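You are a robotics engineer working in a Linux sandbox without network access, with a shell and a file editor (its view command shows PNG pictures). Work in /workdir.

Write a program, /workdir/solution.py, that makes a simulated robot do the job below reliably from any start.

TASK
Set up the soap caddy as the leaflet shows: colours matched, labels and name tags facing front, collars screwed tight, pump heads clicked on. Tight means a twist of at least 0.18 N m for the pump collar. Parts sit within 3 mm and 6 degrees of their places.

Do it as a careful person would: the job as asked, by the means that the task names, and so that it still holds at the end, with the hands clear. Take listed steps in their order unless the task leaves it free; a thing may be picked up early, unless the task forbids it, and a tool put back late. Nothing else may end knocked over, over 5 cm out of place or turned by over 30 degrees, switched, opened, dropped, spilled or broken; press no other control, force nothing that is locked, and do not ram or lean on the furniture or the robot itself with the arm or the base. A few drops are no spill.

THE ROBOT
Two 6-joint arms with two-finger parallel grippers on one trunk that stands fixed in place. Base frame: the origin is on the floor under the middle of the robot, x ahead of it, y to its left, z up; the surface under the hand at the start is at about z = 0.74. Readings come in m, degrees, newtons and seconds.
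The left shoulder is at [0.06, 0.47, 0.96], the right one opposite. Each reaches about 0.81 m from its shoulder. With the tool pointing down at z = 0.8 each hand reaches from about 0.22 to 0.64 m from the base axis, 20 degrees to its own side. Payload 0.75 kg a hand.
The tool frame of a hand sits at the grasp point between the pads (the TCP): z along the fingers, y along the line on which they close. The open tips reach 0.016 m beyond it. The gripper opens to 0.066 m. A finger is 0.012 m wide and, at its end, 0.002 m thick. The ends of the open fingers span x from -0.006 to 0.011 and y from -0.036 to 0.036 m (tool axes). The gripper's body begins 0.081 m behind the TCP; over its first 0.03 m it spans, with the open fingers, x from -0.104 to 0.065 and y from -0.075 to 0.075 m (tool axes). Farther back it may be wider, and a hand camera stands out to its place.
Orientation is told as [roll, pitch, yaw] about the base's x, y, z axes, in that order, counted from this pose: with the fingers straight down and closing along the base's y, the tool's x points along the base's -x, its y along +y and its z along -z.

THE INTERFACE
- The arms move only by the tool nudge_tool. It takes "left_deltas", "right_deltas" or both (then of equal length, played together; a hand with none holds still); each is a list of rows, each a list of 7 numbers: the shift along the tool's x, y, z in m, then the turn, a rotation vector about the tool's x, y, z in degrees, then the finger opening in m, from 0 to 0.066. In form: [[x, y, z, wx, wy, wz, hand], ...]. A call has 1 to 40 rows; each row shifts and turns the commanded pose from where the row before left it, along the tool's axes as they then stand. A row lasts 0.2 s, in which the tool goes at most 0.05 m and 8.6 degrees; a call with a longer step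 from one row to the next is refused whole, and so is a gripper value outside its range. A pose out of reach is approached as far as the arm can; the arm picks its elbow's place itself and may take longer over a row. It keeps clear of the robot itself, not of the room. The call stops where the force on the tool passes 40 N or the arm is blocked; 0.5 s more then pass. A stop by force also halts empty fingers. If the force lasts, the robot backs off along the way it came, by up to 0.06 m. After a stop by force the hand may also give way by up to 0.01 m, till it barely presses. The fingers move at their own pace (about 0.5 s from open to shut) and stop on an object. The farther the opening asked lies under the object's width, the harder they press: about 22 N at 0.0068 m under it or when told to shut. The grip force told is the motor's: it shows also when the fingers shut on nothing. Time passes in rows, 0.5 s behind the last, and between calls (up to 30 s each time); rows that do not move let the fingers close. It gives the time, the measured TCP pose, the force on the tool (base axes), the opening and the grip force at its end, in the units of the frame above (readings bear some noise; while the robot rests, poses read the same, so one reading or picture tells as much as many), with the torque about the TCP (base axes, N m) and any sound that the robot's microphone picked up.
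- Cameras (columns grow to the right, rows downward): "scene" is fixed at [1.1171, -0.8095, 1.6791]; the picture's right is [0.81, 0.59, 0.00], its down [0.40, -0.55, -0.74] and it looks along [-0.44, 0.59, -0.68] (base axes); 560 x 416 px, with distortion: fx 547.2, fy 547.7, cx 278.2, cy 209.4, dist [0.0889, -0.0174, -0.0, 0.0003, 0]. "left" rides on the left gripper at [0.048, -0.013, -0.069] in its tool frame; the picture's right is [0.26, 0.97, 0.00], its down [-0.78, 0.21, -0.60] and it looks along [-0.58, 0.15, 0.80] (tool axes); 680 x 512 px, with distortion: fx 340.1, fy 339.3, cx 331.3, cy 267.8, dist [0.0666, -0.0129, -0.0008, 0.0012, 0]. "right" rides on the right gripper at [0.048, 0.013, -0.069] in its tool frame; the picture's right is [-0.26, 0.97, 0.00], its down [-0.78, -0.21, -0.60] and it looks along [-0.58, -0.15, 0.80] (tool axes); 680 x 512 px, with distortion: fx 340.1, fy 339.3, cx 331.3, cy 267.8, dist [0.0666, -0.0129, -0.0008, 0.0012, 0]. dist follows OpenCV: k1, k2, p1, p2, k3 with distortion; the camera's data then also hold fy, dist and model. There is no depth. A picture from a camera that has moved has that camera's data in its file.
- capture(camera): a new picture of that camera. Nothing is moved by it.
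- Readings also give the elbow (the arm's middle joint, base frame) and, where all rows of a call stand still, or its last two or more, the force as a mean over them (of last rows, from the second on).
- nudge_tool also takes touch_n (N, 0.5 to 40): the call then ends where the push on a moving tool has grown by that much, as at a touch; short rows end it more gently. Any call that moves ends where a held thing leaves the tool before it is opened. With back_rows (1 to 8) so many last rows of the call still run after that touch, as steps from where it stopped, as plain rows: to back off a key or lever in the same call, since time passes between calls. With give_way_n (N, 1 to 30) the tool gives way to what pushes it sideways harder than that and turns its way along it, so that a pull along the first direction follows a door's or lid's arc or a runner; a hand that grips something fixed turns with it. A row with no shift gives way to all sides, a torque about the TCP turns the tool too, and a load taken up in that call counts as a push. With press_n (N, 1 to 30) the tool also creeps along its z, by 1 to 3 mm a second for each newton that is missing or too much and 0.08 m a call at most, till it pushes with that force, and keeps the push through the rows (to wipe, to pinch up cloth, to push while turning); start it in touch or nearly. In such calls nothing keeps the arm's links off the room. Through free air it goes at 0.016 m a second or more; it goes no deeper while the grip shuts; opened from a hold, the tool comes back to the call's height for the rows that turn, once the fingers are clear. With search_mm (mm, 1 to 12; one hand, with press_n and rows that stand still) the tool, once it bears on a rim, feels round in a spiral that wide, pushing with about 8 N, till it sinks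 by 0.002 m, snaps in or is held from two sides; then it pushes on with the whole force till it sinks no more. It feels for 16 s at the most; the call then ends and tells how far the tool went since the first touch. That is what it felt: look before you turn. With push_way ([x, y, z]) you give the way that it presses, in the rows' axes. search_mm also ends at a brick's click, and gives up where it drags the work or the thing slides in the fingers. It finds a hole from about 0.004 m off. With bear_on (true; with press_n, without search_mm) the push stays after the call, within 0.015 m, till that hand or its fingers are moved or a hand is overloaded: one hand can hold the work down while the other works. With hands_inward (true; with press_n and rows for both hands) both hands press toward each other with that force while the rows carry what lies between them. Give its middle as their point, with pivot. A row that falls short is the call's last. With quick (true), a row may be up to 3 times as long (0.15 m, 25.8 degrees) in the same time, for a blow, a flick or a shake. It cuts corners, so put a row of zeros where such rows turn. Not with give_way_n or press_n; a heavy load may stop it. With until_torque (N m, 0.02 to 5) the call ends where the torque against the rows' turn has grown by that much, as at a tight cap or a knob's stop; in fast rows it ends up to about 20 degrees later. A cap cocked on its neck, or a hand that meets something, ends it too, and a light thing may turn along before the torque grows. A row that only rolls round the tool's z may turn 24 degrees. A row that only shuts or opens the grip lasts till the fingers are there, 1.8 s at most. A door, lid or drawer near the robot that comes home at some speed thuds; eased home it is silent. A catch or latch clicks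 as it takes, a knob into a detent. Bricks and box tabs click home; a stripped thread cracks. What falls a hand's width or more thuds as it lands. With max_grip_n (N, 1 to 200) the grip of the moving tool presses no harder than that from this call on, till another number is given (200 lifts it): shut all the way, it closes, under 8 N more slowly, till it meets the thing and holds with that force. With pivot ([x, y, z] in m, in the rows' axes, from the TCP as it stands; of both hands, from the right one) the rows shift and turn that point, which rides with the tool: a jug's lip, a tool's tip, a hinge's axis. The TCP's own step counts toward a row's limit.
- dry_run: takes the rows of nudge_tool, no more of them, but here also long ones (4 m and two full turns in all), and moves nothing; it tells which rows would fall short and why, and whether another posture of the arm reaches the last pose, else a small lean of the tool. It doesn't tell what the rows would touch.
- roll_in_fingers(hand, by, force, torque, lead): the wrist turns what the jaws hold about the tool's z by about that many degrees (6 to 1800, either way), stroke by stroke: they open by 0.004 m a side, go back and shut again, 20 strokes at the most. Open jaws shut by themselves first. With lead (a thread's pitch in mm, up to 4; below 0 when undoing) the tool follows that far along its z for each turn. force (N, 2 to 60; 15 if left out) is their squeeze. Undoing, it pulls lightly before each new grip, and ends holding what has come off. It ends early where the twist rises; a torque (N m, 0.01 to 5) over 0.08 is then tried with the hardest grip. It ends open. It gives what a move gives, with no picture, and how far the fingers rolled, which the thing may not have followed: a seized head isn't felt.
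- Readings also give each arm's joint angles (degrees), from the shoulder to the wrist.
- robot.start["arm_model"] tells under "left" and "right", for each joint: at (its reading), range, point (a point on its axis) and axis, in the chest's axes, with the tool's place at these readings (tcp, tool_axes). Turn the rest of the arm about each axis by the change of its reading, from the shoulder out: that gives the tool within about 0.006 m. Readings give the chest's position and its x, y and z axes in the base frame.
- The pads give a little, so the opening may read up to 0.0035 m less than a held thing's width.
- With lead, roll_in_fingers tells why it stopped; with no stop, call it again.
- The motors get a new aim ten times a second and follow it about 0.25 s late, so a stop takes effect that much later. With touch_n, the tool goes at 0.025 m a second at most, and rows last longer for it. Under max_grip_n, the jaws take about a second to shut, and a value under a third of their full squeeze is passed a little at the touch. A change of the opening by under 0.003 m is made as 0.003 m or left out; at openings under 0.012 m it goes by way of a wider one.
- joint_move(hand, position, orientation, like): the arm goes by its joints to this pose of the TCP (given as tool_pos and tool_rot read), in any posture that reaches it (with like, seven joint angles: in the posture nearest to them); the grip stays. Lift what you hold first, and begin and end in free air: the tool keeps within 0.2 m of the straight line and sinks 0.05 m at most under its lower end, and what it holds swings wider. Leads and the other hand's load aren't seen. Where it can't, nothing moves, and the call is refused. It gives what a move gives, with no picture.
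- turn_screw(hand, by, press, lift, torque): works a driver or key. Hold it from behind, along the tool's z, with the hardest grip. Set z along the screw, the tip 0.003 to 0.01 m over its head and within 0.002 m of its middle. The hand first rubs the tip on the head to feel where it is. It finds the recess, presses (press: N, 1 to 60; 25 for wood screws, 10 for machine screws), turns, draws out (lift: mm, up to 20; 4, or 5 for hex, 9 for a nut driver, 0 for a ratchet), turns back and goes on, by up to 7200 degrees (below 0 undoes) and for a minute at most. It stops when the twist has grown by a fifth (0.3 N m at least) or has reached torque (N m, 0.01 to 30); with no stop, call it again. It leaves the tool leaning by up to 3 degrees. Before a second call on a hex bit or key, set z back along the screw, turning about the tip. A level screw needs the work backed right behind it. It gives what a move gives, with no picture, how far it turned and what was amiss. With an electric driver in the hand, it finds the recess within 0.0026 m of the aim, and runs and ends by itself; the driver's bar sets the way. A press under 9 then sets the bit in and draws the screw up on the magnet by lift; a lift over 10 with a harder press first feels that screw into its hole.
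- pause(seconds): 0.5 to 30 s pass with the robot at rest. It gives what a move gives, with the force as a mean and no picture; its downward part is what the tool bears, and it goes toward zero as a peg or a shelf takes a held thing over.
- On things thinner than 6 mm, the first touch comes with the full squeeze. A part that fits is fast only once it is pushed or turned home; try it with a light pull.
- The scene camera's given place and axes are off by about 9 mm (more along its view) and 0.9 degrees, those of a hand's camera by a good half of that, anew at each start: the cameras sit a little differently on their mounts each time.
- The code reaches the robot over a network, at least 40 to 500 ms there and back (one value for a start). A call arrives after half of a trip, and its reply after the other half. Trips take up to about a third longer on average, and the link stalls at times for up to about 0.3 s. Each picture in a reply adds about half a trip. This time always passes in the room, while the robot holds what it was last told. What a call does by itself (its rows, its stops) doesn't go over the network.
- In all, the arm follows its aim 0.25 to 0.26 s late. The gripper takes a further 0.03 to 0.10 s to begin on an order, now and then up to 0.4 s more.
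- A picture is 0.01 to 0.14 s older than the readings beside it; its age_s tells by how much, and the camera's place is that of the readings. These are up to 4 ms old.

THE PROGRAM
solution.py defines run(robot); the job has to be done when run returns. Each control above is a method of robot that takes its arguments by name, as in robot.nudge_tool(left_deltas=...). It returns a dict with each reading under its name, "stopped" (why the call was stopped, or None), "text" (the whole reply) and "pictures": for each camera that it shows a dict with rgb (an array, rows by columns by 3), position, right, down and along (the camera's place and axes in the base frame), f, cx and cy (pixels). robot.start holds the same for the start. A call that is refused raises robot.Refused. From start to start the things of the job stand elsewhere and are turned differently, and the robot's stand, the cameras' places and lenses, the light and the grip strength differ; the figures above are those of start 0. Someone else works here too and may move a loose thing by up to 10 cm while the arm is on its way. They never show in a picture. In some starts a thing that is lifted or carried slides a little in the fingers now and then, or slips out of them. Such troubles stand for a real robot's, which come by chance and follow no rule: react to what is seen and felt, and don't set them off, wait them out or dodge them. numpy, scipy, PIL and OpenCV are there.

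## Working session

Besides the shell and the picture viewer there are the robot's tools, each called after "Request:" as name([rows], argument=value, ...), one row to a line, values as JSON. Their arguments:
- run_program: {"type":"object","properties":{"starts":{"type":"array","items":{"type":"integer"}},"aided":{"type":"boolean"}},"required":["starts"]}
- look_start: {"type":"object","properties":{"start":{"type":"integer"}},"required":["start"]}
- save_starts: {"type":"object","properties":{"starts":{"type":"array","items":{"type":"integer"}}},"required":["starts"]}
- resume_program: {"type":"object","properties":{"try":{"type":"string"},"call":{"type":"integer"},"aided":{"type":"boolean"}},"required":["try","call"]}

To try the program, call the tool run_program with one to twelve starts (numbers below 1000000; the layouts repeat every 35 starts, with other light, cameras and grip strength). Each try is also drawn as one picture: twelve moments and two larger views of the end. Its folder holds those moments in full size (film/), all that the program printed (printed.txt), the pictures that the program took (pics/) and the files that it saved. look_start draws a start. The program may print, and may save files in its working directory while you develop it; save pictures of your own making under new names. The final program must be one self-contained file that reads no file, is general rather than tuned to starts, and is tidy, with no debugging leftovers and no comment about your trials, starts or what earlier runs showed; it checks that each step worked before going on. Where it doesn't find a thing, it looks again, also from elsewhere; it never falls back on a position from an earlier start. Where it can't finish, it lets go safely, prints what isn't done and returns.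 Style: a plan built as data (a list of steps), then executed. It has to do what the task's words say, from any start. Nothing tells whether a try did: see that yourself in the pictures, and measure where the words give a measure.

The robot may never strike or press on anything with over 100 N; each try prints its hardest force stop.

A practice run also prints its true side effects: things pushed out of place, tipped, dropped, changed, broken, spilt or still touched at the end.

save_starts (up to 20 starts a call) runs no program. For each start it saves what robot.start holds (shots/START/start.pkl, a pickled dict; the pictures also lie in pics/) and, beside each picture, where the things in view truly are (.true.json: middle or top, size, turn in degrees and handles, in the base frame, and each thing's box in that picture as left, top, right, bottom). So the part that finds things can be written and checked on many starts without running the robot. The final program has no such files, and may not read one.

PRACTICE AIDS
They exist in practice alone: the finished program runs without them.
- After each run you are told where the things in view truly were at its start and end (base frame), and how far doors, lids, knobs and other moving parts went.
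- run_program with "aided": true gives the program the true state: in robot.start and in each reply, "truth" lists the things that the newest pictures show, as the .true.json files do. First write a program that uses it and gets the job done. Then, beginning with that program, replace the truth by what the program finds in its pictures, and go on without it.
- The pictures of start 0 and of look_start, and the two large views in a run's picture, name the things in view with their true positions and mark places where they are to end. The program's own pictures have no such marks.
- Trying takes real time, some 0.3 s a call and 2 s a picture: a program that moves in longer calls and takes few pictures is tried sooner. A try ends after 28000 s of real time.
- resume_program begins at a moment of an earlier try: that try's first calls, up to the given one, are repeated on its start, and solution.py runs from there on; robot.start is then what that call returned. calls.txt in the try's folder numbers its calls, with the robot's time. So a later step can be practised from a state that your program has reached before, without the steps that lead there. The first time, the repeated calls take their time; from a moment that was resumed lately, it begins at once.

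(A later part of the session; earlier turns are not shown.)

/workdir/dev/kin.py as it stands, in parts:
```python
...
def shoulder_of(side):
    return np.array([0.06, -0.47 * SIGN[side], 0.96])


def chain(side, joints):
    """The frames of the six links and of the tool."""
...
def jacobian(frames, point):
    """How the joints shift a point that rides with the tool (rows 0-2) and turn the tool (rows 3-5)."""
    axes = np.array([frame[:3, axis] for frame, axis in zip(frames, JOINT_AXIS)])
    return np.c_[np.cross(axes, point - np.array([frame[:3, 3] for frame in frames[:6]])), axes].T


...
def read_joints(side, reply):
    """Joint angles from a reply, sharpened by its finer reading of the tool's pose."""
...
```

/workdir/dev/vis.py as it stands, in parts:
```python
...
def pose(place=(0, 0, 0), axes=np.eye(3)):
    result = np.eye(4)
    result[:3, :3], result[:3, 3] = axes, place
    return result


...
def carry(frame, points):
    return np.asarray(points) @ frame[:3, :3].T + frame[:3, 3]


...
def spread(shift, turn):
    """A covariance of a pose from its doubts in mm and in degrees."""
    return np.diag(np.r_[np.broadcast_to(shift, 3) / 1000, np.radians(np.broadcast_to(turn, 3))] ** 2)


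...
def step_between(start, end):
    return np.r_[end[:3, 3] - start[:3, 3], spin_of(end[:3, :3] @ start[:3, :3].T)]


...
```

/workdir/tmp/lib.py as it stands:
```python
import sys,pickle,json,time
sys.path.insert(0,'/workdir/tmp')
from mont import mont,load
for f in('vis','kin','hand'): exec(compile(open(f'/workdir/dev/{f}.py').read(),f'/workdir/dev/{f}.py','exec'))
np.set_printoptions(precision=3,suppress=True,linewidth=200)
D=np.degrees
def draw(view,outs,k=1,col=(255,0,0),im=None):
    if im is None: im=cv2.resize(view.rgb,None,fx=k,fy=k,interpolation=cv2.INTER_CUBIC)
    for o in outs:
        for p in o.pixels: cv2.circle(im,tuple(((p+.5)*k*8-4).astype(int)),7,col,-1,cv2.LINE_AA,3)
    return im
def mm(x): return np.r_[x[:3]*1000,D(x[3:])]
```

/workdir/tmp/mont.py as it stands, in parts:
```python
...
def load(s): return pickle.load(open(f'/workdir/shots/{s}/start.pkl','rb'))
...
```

View /workdir/tmp/a.png

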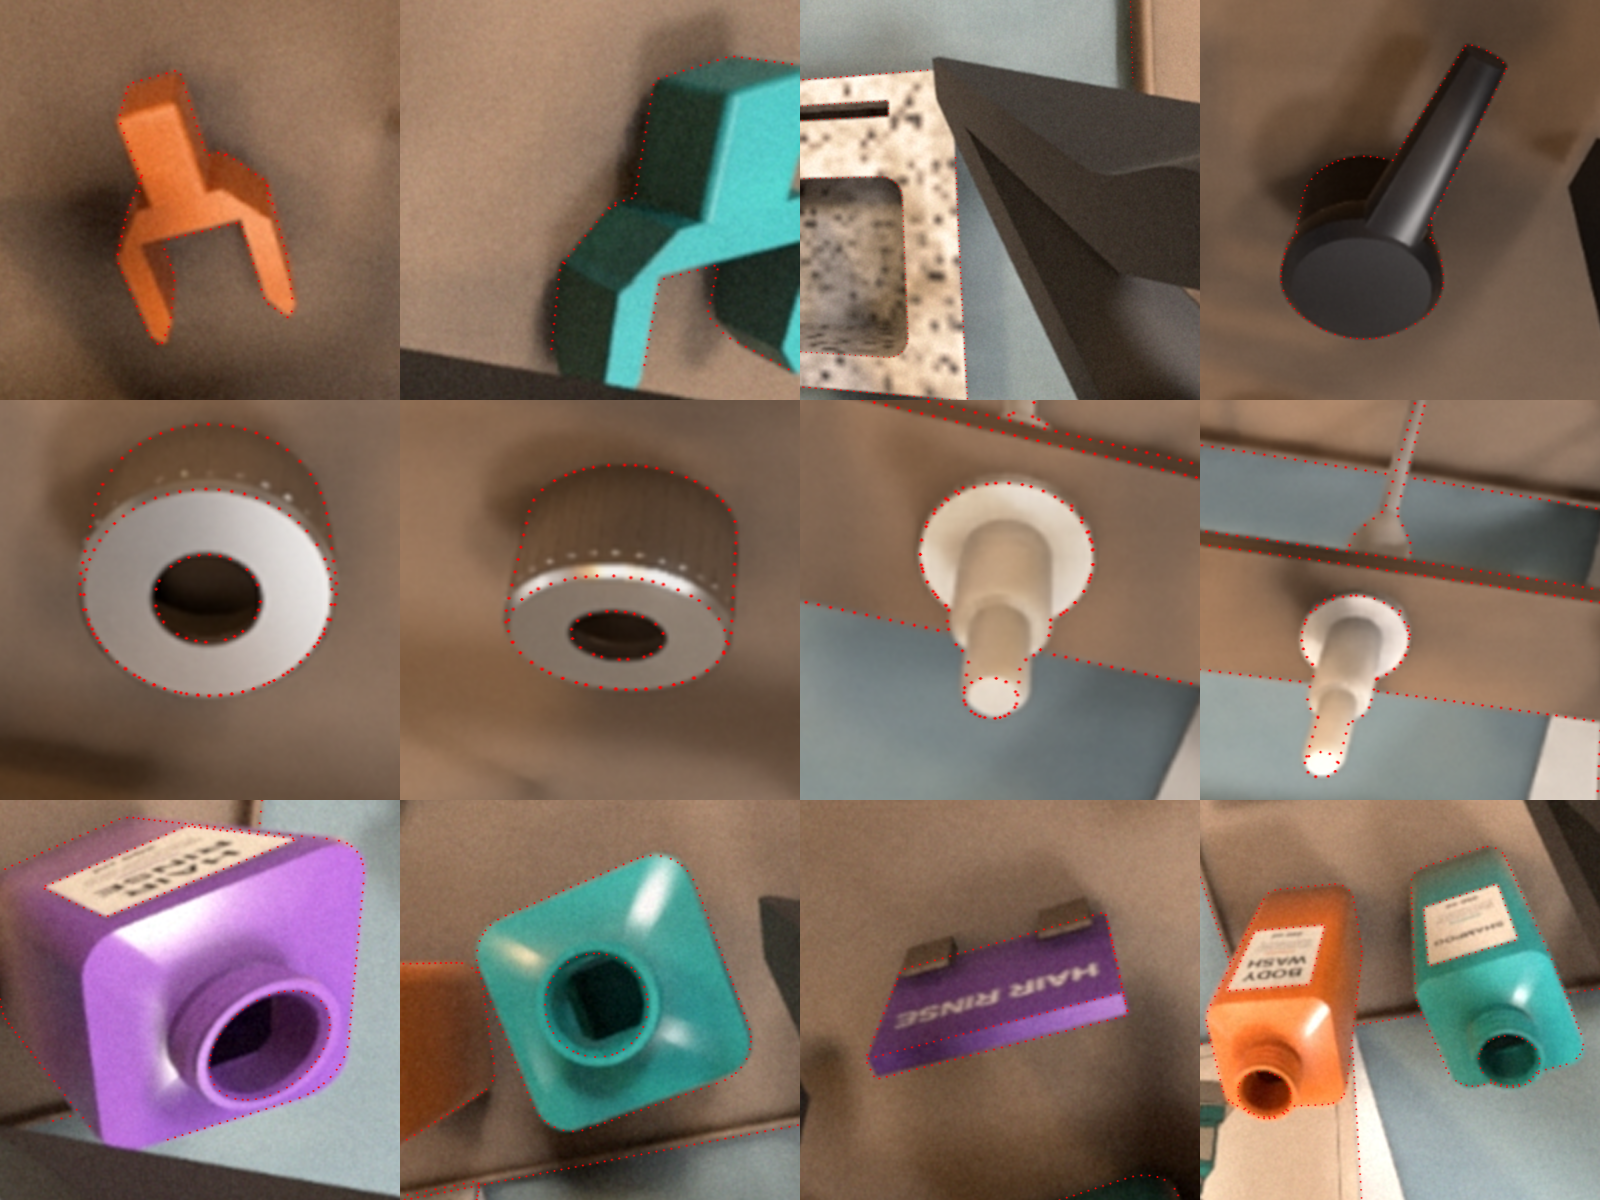

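```bash
cd /workdir/tmp && cat > ae.py <<'E'
from pg import *
F,_=pickle.load(open('fit7.pkl','rb')); L=pickle.load(open('/workdir/runs/007_start7/log.pkl','rb'))
Q=pickle.load(open('/workdir/runs/007_start7/qlog.pkl','rb'))
def grav(fr):
    m=[0,.0,.8,.5,.3,.9]; c=[0,.15,.15,.15,.03,.07]
    pts=[(carry(fr[1],[.15,0,0]),.8),(carry(fr[2],[.2,0,0]),.7),(carry(fr[5],[.08,0,0]),1.0)]
    t=np.zeros(6)
    for (p,m),k in zip(pts,(2,3,6)): t[:k]+=(jacobian(fr,p)[:3,:k].T@[0,0,-9.8*m])
    return t
for side in('right','left'):
    rows=[];prev=None
    dirs={}; last=None; st=np.zeros(6)
    for tag,s,c,q,rep in Q:
        if s!=side: continue
        if last is not None: st=np.clip(st+(q-last)/np.radians(.3),-1,1)
        last=q; dirs[rep['time']]=st.copy()
    for n,s,r,rep in L:
        if s!=side or n not in F: continue
        q=read_joints(side,rep); fr=chain(side,q); T,Cv=F[n]; J=jacobian(fr,fr[6][:3,3]); e=step_between(fr[6],T)
        def fj(f): 
            R=f[:3,:3]; d=fr[6][:3,3]-f[:3,3]; return np.vstack([np.c_[R,np.cross(R.T,d).T],np.c_[np.zeros((3,3)),R]])
        rows.append(dict(n=n,q=q,e=e,C=Cv,off=J,base=fj(pose(shoulder_of(side))),tool=fj(fr[6]),flex=(J*grav(fr))[:,[1,2,3,4,5]],back=J*dirs[rep['time']],scale=J*q,sin=np.c_[J*np.sin(q),J*np.cos(q)],link=np.c_[fj(fr[2])[:,:5],fj(fr[3]),fj(fr[4])],sg=(J*np.tanh(grav(fr)/.1))[:,1:],J=J))
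    sd=dict(off=[.03]*6,base=[.005]*3+[.01]*3,tool=[.002]*3+[.01]*3,flex=[.01]*5,back=[.005]*6,scale=[.02]*6,sin=[.01]*12,link=([.001]*3+[.005]*3)*3,sg=[.01]*5); sd['link']=sd['link'][:17]
    for use in(['off'],['off','base','tool'],['off','base','tool','flex'],['off','base','tool','flex','back'],['off','base','tool','flex','sg'],['off','base','tool','flex','scale'],['off','base','tool','flex','sin'],['off','base','tool','flex','link'],['off','base','tool','flex','sin','sg','back','link']):
        P=np.diag(1/np.concatenate([sd[u] for u in use])**2); H=P.copy(); g=0
        for r in rows:
            A=np.hstack([r[u] for u in use]); Wt=np.linalg.inv(r['C']+spread(.3,.07)); H=H+A.T@Wt@A; g=g+A.T@Wt@r['e']
        x=np.linalg.solve(H,g); res=np.array([mm(r['e']-np.hstack([r[u] for u in use])@x) for r in rows])
        print(side,use,res.std(0).round(2))
        if len(use)>6 or use[-1] in('sg','back'):
            k=0
            for u in use: n=len(sd[u]); print('   ',u,(mm(x[k:k+n]) if u in('base','tool') else D(x[k:k+n])).round(2)); k+=n
    for r,e in zip(rows,res): print(r['n'],D(r['q']).round(),e.round(1),mm(np.sqrt(np.diag(r['C']))).round(2)[[0,1,2,3]])
E
python3 ae.py
```

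```text
right ['off'] [1.34 1.42 1.19 0.14 0.29 0.22]
right ['off', 'base', 'tool'] [0.47 0.47 0.45 0.1  0.28 0.12]
right ['off', 'base', 'tool', 'flex'] [0.46 0.47 0.47 0.1  0.27 0.12]
right ['off', 'base', 'tool', 'flex', 'back'] [0.44 0.43 0.45 0.1  0.26 0.1 ]
    off [-0.08 -0.25  0.19  0.48 -3.23  1.9 ]
    base [-9.19 -1.67  2.68 -0.31  0.03 -0.01]
    tool [0.04 0.13 1.94 0.04 0.02 0.21]
    flex [-0.02  0.09  0.6   0.13 -0.  ]
    back [-0.01  0.02  0.04  0.1   0.08  0.02]
right ['off', 'base', 'tool', 'flex', 'sg'] [0.47 0.47 0.47 0.11 0.27 0.12]
    off [-0.06 -0.37  0.26  0.58 -3.17  1.92]
    base [-9.13 -2.03  2.36 -0.4   0.12 -0.01]
    tool [-0.06 -0.05  1.8   0.08  0.01  0.21]
    flex [-0.01  0.05 -0.33  0.19 -0.  ]
    sg [-0.04  0.03  0.06 -0.01 -0.  ]
right ['off', 'base', 'tool', 'flex', 'scale'] [0.39 0.42 0.39 0.11 0.27 0.1 ]
right ['off', 'base', 'tool', 'flex', 'sin'] [0.43 0.4  0.36 0.1  0.25 0.1 ]
right ['off', 'base', 'tool', 'flex', 'link'] [0.39 0.38 0.38 0.1  0.27 0.12]
right ['off', 'base', 'tool', 'flex', 'sin', 'sg', 'back', 'link'] [0.41 0.34 0.32 0.1  0.23 0.08]
    off [ 0.06  0.2  -0.4   0.17 -2.25  2.04]
    base [-10.74  -1.8    3.67  -0.28   0.03   0.01]
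    tool [-0.06  0.33  0.18 -0.02 -0.05  0.23]
    flex [-0.04  0.1  -0.2   0.29 -0.  ]
    sin [-0.38  0.1   0.21  0.03 -0.75 -0.05  0.11  0.18 -0.08  0.09 -0.83  0.03]
    sg [ 0.02 -0.04  0.21  0.07 -0.  ]
    back [-0.    0.02  0.03  0.13  0.06  0.06]
    link [ 0.   -0.05 -0.01  0.   -0.01  0.02 -0.01  0.02  0.   -0.06  0.    0.06 -0.01 -0.04  0.   -0.06  0.11]
ru0 [25. 19. 74. -0. 88. 25.] [-0.2  0.9 -0.5 -0.2 -0.1 -0. ] [0.18 0.18 0.13 0.04]
ru1 [ 22.  32.  64.  -0.  85. -18.] [-0.1  0.1  0.  -0.1  0.1 -0. ] [0.19 0.2  0.11 0.05]
ru2 [ 22.  33.  63.  -0.  86. -68.] [ 0.5 -0.1 -0.   0.1  0.   0. ] [0.18 0.09 0.13 0.02]
ru3 [  22.   33.   63.   -0.   86. -113.] [ 0.9 -0.3 -0.1  0.1  0.2  0. ] [0.2  0.11 0.12 0.03]
rt0 [  22.   23.   82.   -8.   59. -154.] [ 0.5 -0.4  0.  -0.1  0.2  0.2] [0.25 0.17 0.1  0.04]
rt1 [  21.   22.   91.  -15.   42. -151.] [ 0.4  0.4  0.1  0.1  0.1 -0. ] [0.22 0.22 0.11 0.06]
rt2 [  16.   48.   55.   -3.   68. -163.] [-0.4 -0.5 -0.3  0.1 -0.2 -0.1] [0.14 0.16 0.11 0.06]
rt3 [  16.   48.   66.   -3.   57. -162.] [-0.6 -0.3 -0.1  0.  -0.2  0.1] [0.08 0.09 0.08 0.06]
rt4 [  16.   58.   51.   -1.   71. -164.] [ 0.3  0.1 -0.4  0.   0.4 -0.1] [0.05 0.06 0.06 0.05]
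rt5 [  16.   58.   51.   -0.   73. -164.] [0.5 0.2 0.9 0.1 0.3 0. ] [0.05 0.06 0.05 0.05]
rt6 [  18.   40.   80.   -0.   62. -162.] [-0.8 -0.1  0.2 -0.  -0.6 -0. ] [0.06 0.07 0.09 0.05]
rt7 [  18.   40.   81.   -0.   60. -162.] [-0.1  0.  -0.2 -0.  -0.6 -0. ] [0.07 0.06 0.09 0.05]
rt8 [  18.   32.   74.   -0.   76. -162.] [-0.   0.3 -0.2 -0.1  0.1  0.1] [0.16 0.12 0.09 0.04]
rt9 [  22.   16.   97.   -0.   69. -158.] [-0.5 -0.4  0.1 -0.   0.2  0. ] [0.1  0.11 0.09 0.04]
rt10 [  29.    3.  125.  -29.   30. -128.] [-0.1  0.   0.2 -0.1 -0.  -0. ] [0.07 0.08 0.09 0.03]
rt11 [  35.   11.  105.  -11.   53. -139.] [ 0.6  0.2  0.3 -0.1  0.1 -0.1] [0.1  0.1  0.11 0.04]
rc0 [  45.   28.   78.  -30.   53. -121.] [ 0.3 -0.3  0.7  0.1 -0.1 -0.2] [0.24 0.19 0.14 0.04]
rc1 [  46.   34.   83.  -40.   37. -117.] [-0.5  0.   0.1  0.  -0.1  0.1] [0.13 0.12 0.09 0.03]
rc2 [  46.   42.   84.  -49.   30. -107.] [ 0.1  0.3 -0.4 -0.1  0.1  0. ] [0.13 0.09 0.09 0.07]
rc3 [  46.   42.   84.  -47.   30. -108.] [ 0.5  0.3  0.1 -0.   0.   0. ] [0.12 0.09 0.09 0.06]
rc4 [  46.   42.   86.  -50.   30. -104.] [ 0.1  0.2 -0.1 -0.1  0.2 -0. ] [0.11 0.07 0.08 0.05]
rc5 [  47.   42.   84.  -49.   30. -105.] [ 0.2  0.  -0.2 -0.1  0.1  0. ] [0.12 0.08 0.08 0.06]
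rc6 [  46.   42.   85.  -50.   30. -104.] [ 0.  -0.1 -0.2 -0.2  0.2 -0.1] [0.11 0.07 0.08 0.05]
rc7 [  46.   30.   88.  -33.   31. -130.] [-0.  -0.4  0.   0.2 -0.   0. ] [0.14 0.14 0.11 0.04]
rc8 [  51.   35.   80.  -38.   30. -127.] [-0.1 -0.5 -0.6  0.1  0.1  0. ] [0.16 0.13 0.14 0.04]
rc9 [  46.   34.   75.  -14.   58. -138.] [-0.4  0.4  0.1 -0.2  0.1 -0. ] [0.16 0.13 0.12 0.04]
rs0 [ 32.  29.  69.   6.  75. -40.] [-0.  -0.7  0.2  0.1 -0.1  0.1] [0.27 0.16 0.19 0.04]
rs1 [ 35.  32.  81.  11.  50. -31.] [-0.5  0.1  0.4 -0.1 -0.1 -0.2] [0.14 0.11 0.13 0.04]
rs2 [ 37.  37.  89.  14.  27. -24.] [ 0.3  0.2 -0.1  0.   0.2  0.1] [0.07 0.07 0.08 0.03]
left ['off'] [0.61 0.8  1.05 0.2  0.21 0.12]
left ['off', 'base', 'tool'] [0.31 0.35 0.36 0.18 0.15 0.07]
left ['off', 'base', 'tool', 'flex'] [0.31 0.35 0.33 0.17 0.15 0.07]
left ['off', 'base', 'tool', 'flex', 'back'] [0.27 0.34 0.23 0.17 0.15 0.06]
    off [-0.46  0.26  0.33  1.66 -0.42  0.77]
    base [-0.03 -1.83  0.87  0.32 -0.35 -0.05]
    tool [-0.03 -0.05  0.42 -0.17 -0.06  0.09]
    flex [-0.01  0.    0.12 -0.22  0.  ]
    back [-0.    0.02  0.06  0.07  0.08  0.02]
left ['off', 'base', 'tool', 'flex', 'sg'] [0.32 0.38 0.33 0.16 0.15 0.07]
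    off [-0.45  0.13  0.52  1.6  -0.38  0.78]
    base [-0.02 -1.84  0.39  0.38 -0.31 -0.05]
    tool [-0.09  0.16  0.09 -0.23 -0.07  0.09]
    flex [-0.01 -0.06  0.4  -0.08 -0.  ]
    sg [ 0.01  0.06 -0.18 -0.   -0.  ]
left ['off', 'base', 'tool', 'flex', 'scale'] [0.3  0.34 0.32 0.16 0.15 0.06]
left ['off', 'base', 'tool', 'flex', 'sin'] [0.31 0.35 0.32 0.15 0.14 0.05]
left ['off', 'base', 'tool', 'flex', 'link'] [0.27 0.33 0.31 0.16 0.15 0.07]
left ['off', 'base', 'tool', 'flex', 'sin', 'sg', 'back', 'link'] [0.26 0.32 0.21 0.14 0.14 0.05]
    off [-0.07  0.72  0.64  0.46 -0.25  0.7 ]
    base [ 0.89 -2.82  0.91  0.21 -0.58 -0.01]
    tool [ 0.04  0.01 -0.03 -0.15 -0.1   0.08]
    flex [ 0.02 -0.19  0.27  0.37 -0.  ]
    sin [ 0.34 -0.38  0.19  0.25 -0.03 -0.06 -0.3  -0.22 -0.    1.17 -0.41 -0.07]
    sg [ 0.08  0.07 -0.04  0.01 -0.  ]
    back [-0.01  0.01  0.06  0.09  0.08 -0.  ]
    link [-0.    0.03 -0.02  0.01  0.02 -0.08 -0.01 -0.01  0.   -0.01 -0.13 -0.01 -0.01 -0.02  0.   -0.01  0.09]
lu0 [-31.  25.  66.  -0.  90. -31.] [ 0.1 -0.6  0.2  0.1 -0.1  0. ] [0.19 0.24 0.13 0.05]
lu1 [-28.  38.  53.  -0.  90.  12.] [-0.1  0.  -0.  -0.1 -0.1 -0.1] [0.38 0.29 0.13 0.07]
lu2 [-28.  39.  52.  -0.  90.  62.] [-0.  -0.2 -0.2  0.   0.   0. ] [0.2  0.1  0.12 0.02]
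lu3 [-28.  39.  52.  -0.  90. 107.] [ 0.2 -0.1 -0.   0.   0.1 -0. ] [0.21 0.14 0.11 0.03]
lt0 [-28.  28.  75.  10.  62. 148.] [-0.4  0.3 -0.2  0.1  0.  -0. ] [0.21 0.15 0.09 0.04]
lt1 [-27.  26.  85.  18.  46. 143.] [ 0.1 -0.2  0.1 -0.  -0.1 -0.1] [0.23 0.23 0.12 0.07]
lt2 [-21.  54.  44.   4.  74. 158.] [ 0.2 -0.1 -0.3  0.   0.  -0. ] [0.09 0.14 0.1  0.05]
lt3 [-22.  54.  57.   4.  61. 156.] [-0.1 -0.2 -0.1 -0.1  0.1 -0. ] [0.08 0.07 0.08 0.06]
lt4 [-21.  64.  39.   0.  78. 159.] [ 0.2  0.2 -0.  -0.1  0.1  0.1] [0.08 0.06 0.09 0.05]
lt5 [-21.  64.  39.   0.  79. 159.] [-0.1  0.1 -0.1 -0.1 -0.   0. ] [0.07 0.06 0.08 0.04]
lt6 [-24.  43.  74.   0.  65. 156.] [-0.3  0.5  0.1 -0.2 -0.   0. ] [0.06 0.08 0.07 0.05]
lt7 [-24.  43.  74.   0.  63. 156.] [ 0.1  0.3  0.4 -0.3 -0.1  0. ] [0.06 0.07 0.08 0.05]
lt8 [-24.  36.  67.   0.  79. 156.] [ 0.  -0.2 -0.2  0.2  0.1 -0. ] [0.17 0.13 0.09 0.04]
lt9 [-29.  20.  91.   0.  72. 152.] [ 0.  -0.   0.2  0.3 -0.  -0. ] [0.13 0.14 0.12 0.04]
lt10 [-37.   8. 118.  31.  35. 120.] [-0.4 -0.3 -0.4  0.3 -0.4 -0.1] [0.09 0.1  0.12 0.03]
lt11 [-41.  17.  97.  12.  56. 133.] [ 0.  -0.7  0.   0.2 -0.   0. ] [0.13 0.11 0.17 0.04]
lc0 [-50.  36.  64.  30.  61. 120.] [ 0.4  0.   0.1  0.  -0.   0. ] [0.23 0.16 0.12 0.03]
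lc1 [-50.  42.  68.  36.  45. 119.] [-0.1 -0.6  0.1  0.1 -0.1 -0. ] [0.13 0.12 0.1  0.03]
lc2 [-50.  49.  69.  42.  38. 112.] [ 0.3  0.1 -0.6 -0.1  0.2  0.1] [0.08 0.09 0.1  0.06]
lc3 [-50.  49.  69.  42.  38. 112.] [ 0.5 -0.1  0.2 -0.1  0.1  0. ] [0.08 0.09 0.09 0.06]
lc4 [-50.  49.  71.  43.  37. 110.] [-0.1  0.1 -0.2  0.   0.2  0. ] [0.07 0.07 0.07 0.05]
lc5 [-51.  49.  69.  43.  38. 110.] [ 0.   0.  -0.2 -0.   0.1 -0.1] [0.09 0.09 0.08 0.06]
lc6 [-51.  49.  71.  44.  37. 109.] [ 0.3  0.1  0.2 -0.1  0.2  0.1] [0.07 0.07 0.06 0.05]
lc7 [-51.  38.  75.  33.  38. 129.] [ 0.   0.1 -0.1  0.1  0.  -0. ] [0.12 0.13 0.09 0.04]
lc8 [-55.  44.  65.  35.  38. 129.] [-0.   0.4  0.2 -0.2 -0.   0. ] [0.15 0.16 0.14 0.05]
lc9 [-50.  43.  59.  14.  65. 135.] [-0.7 -0.2  0.   0.1 -0.1  0.1] [0.17 0.12 0.08 0.04]
ls0 [-37.  37.  56.  -5.  80.  34.] [-0.1  0.8 -0.1 -0.1 -0.1 -0. ] [0.25 0.12 0.16 0.03]
ls1 [-40.  39.  69.  -8.  54.  24.] [-0.4  0.3  0.1  0.1 -0.2  0.1] [0.14 0.09 0.13 0.03]
ls2 [-42.  43.  77.  -7.  32.  13.] [ 0.  -0.   0.1 -0.   0.3 -0.1] [0.06 0.06 0.07 0.03]
```

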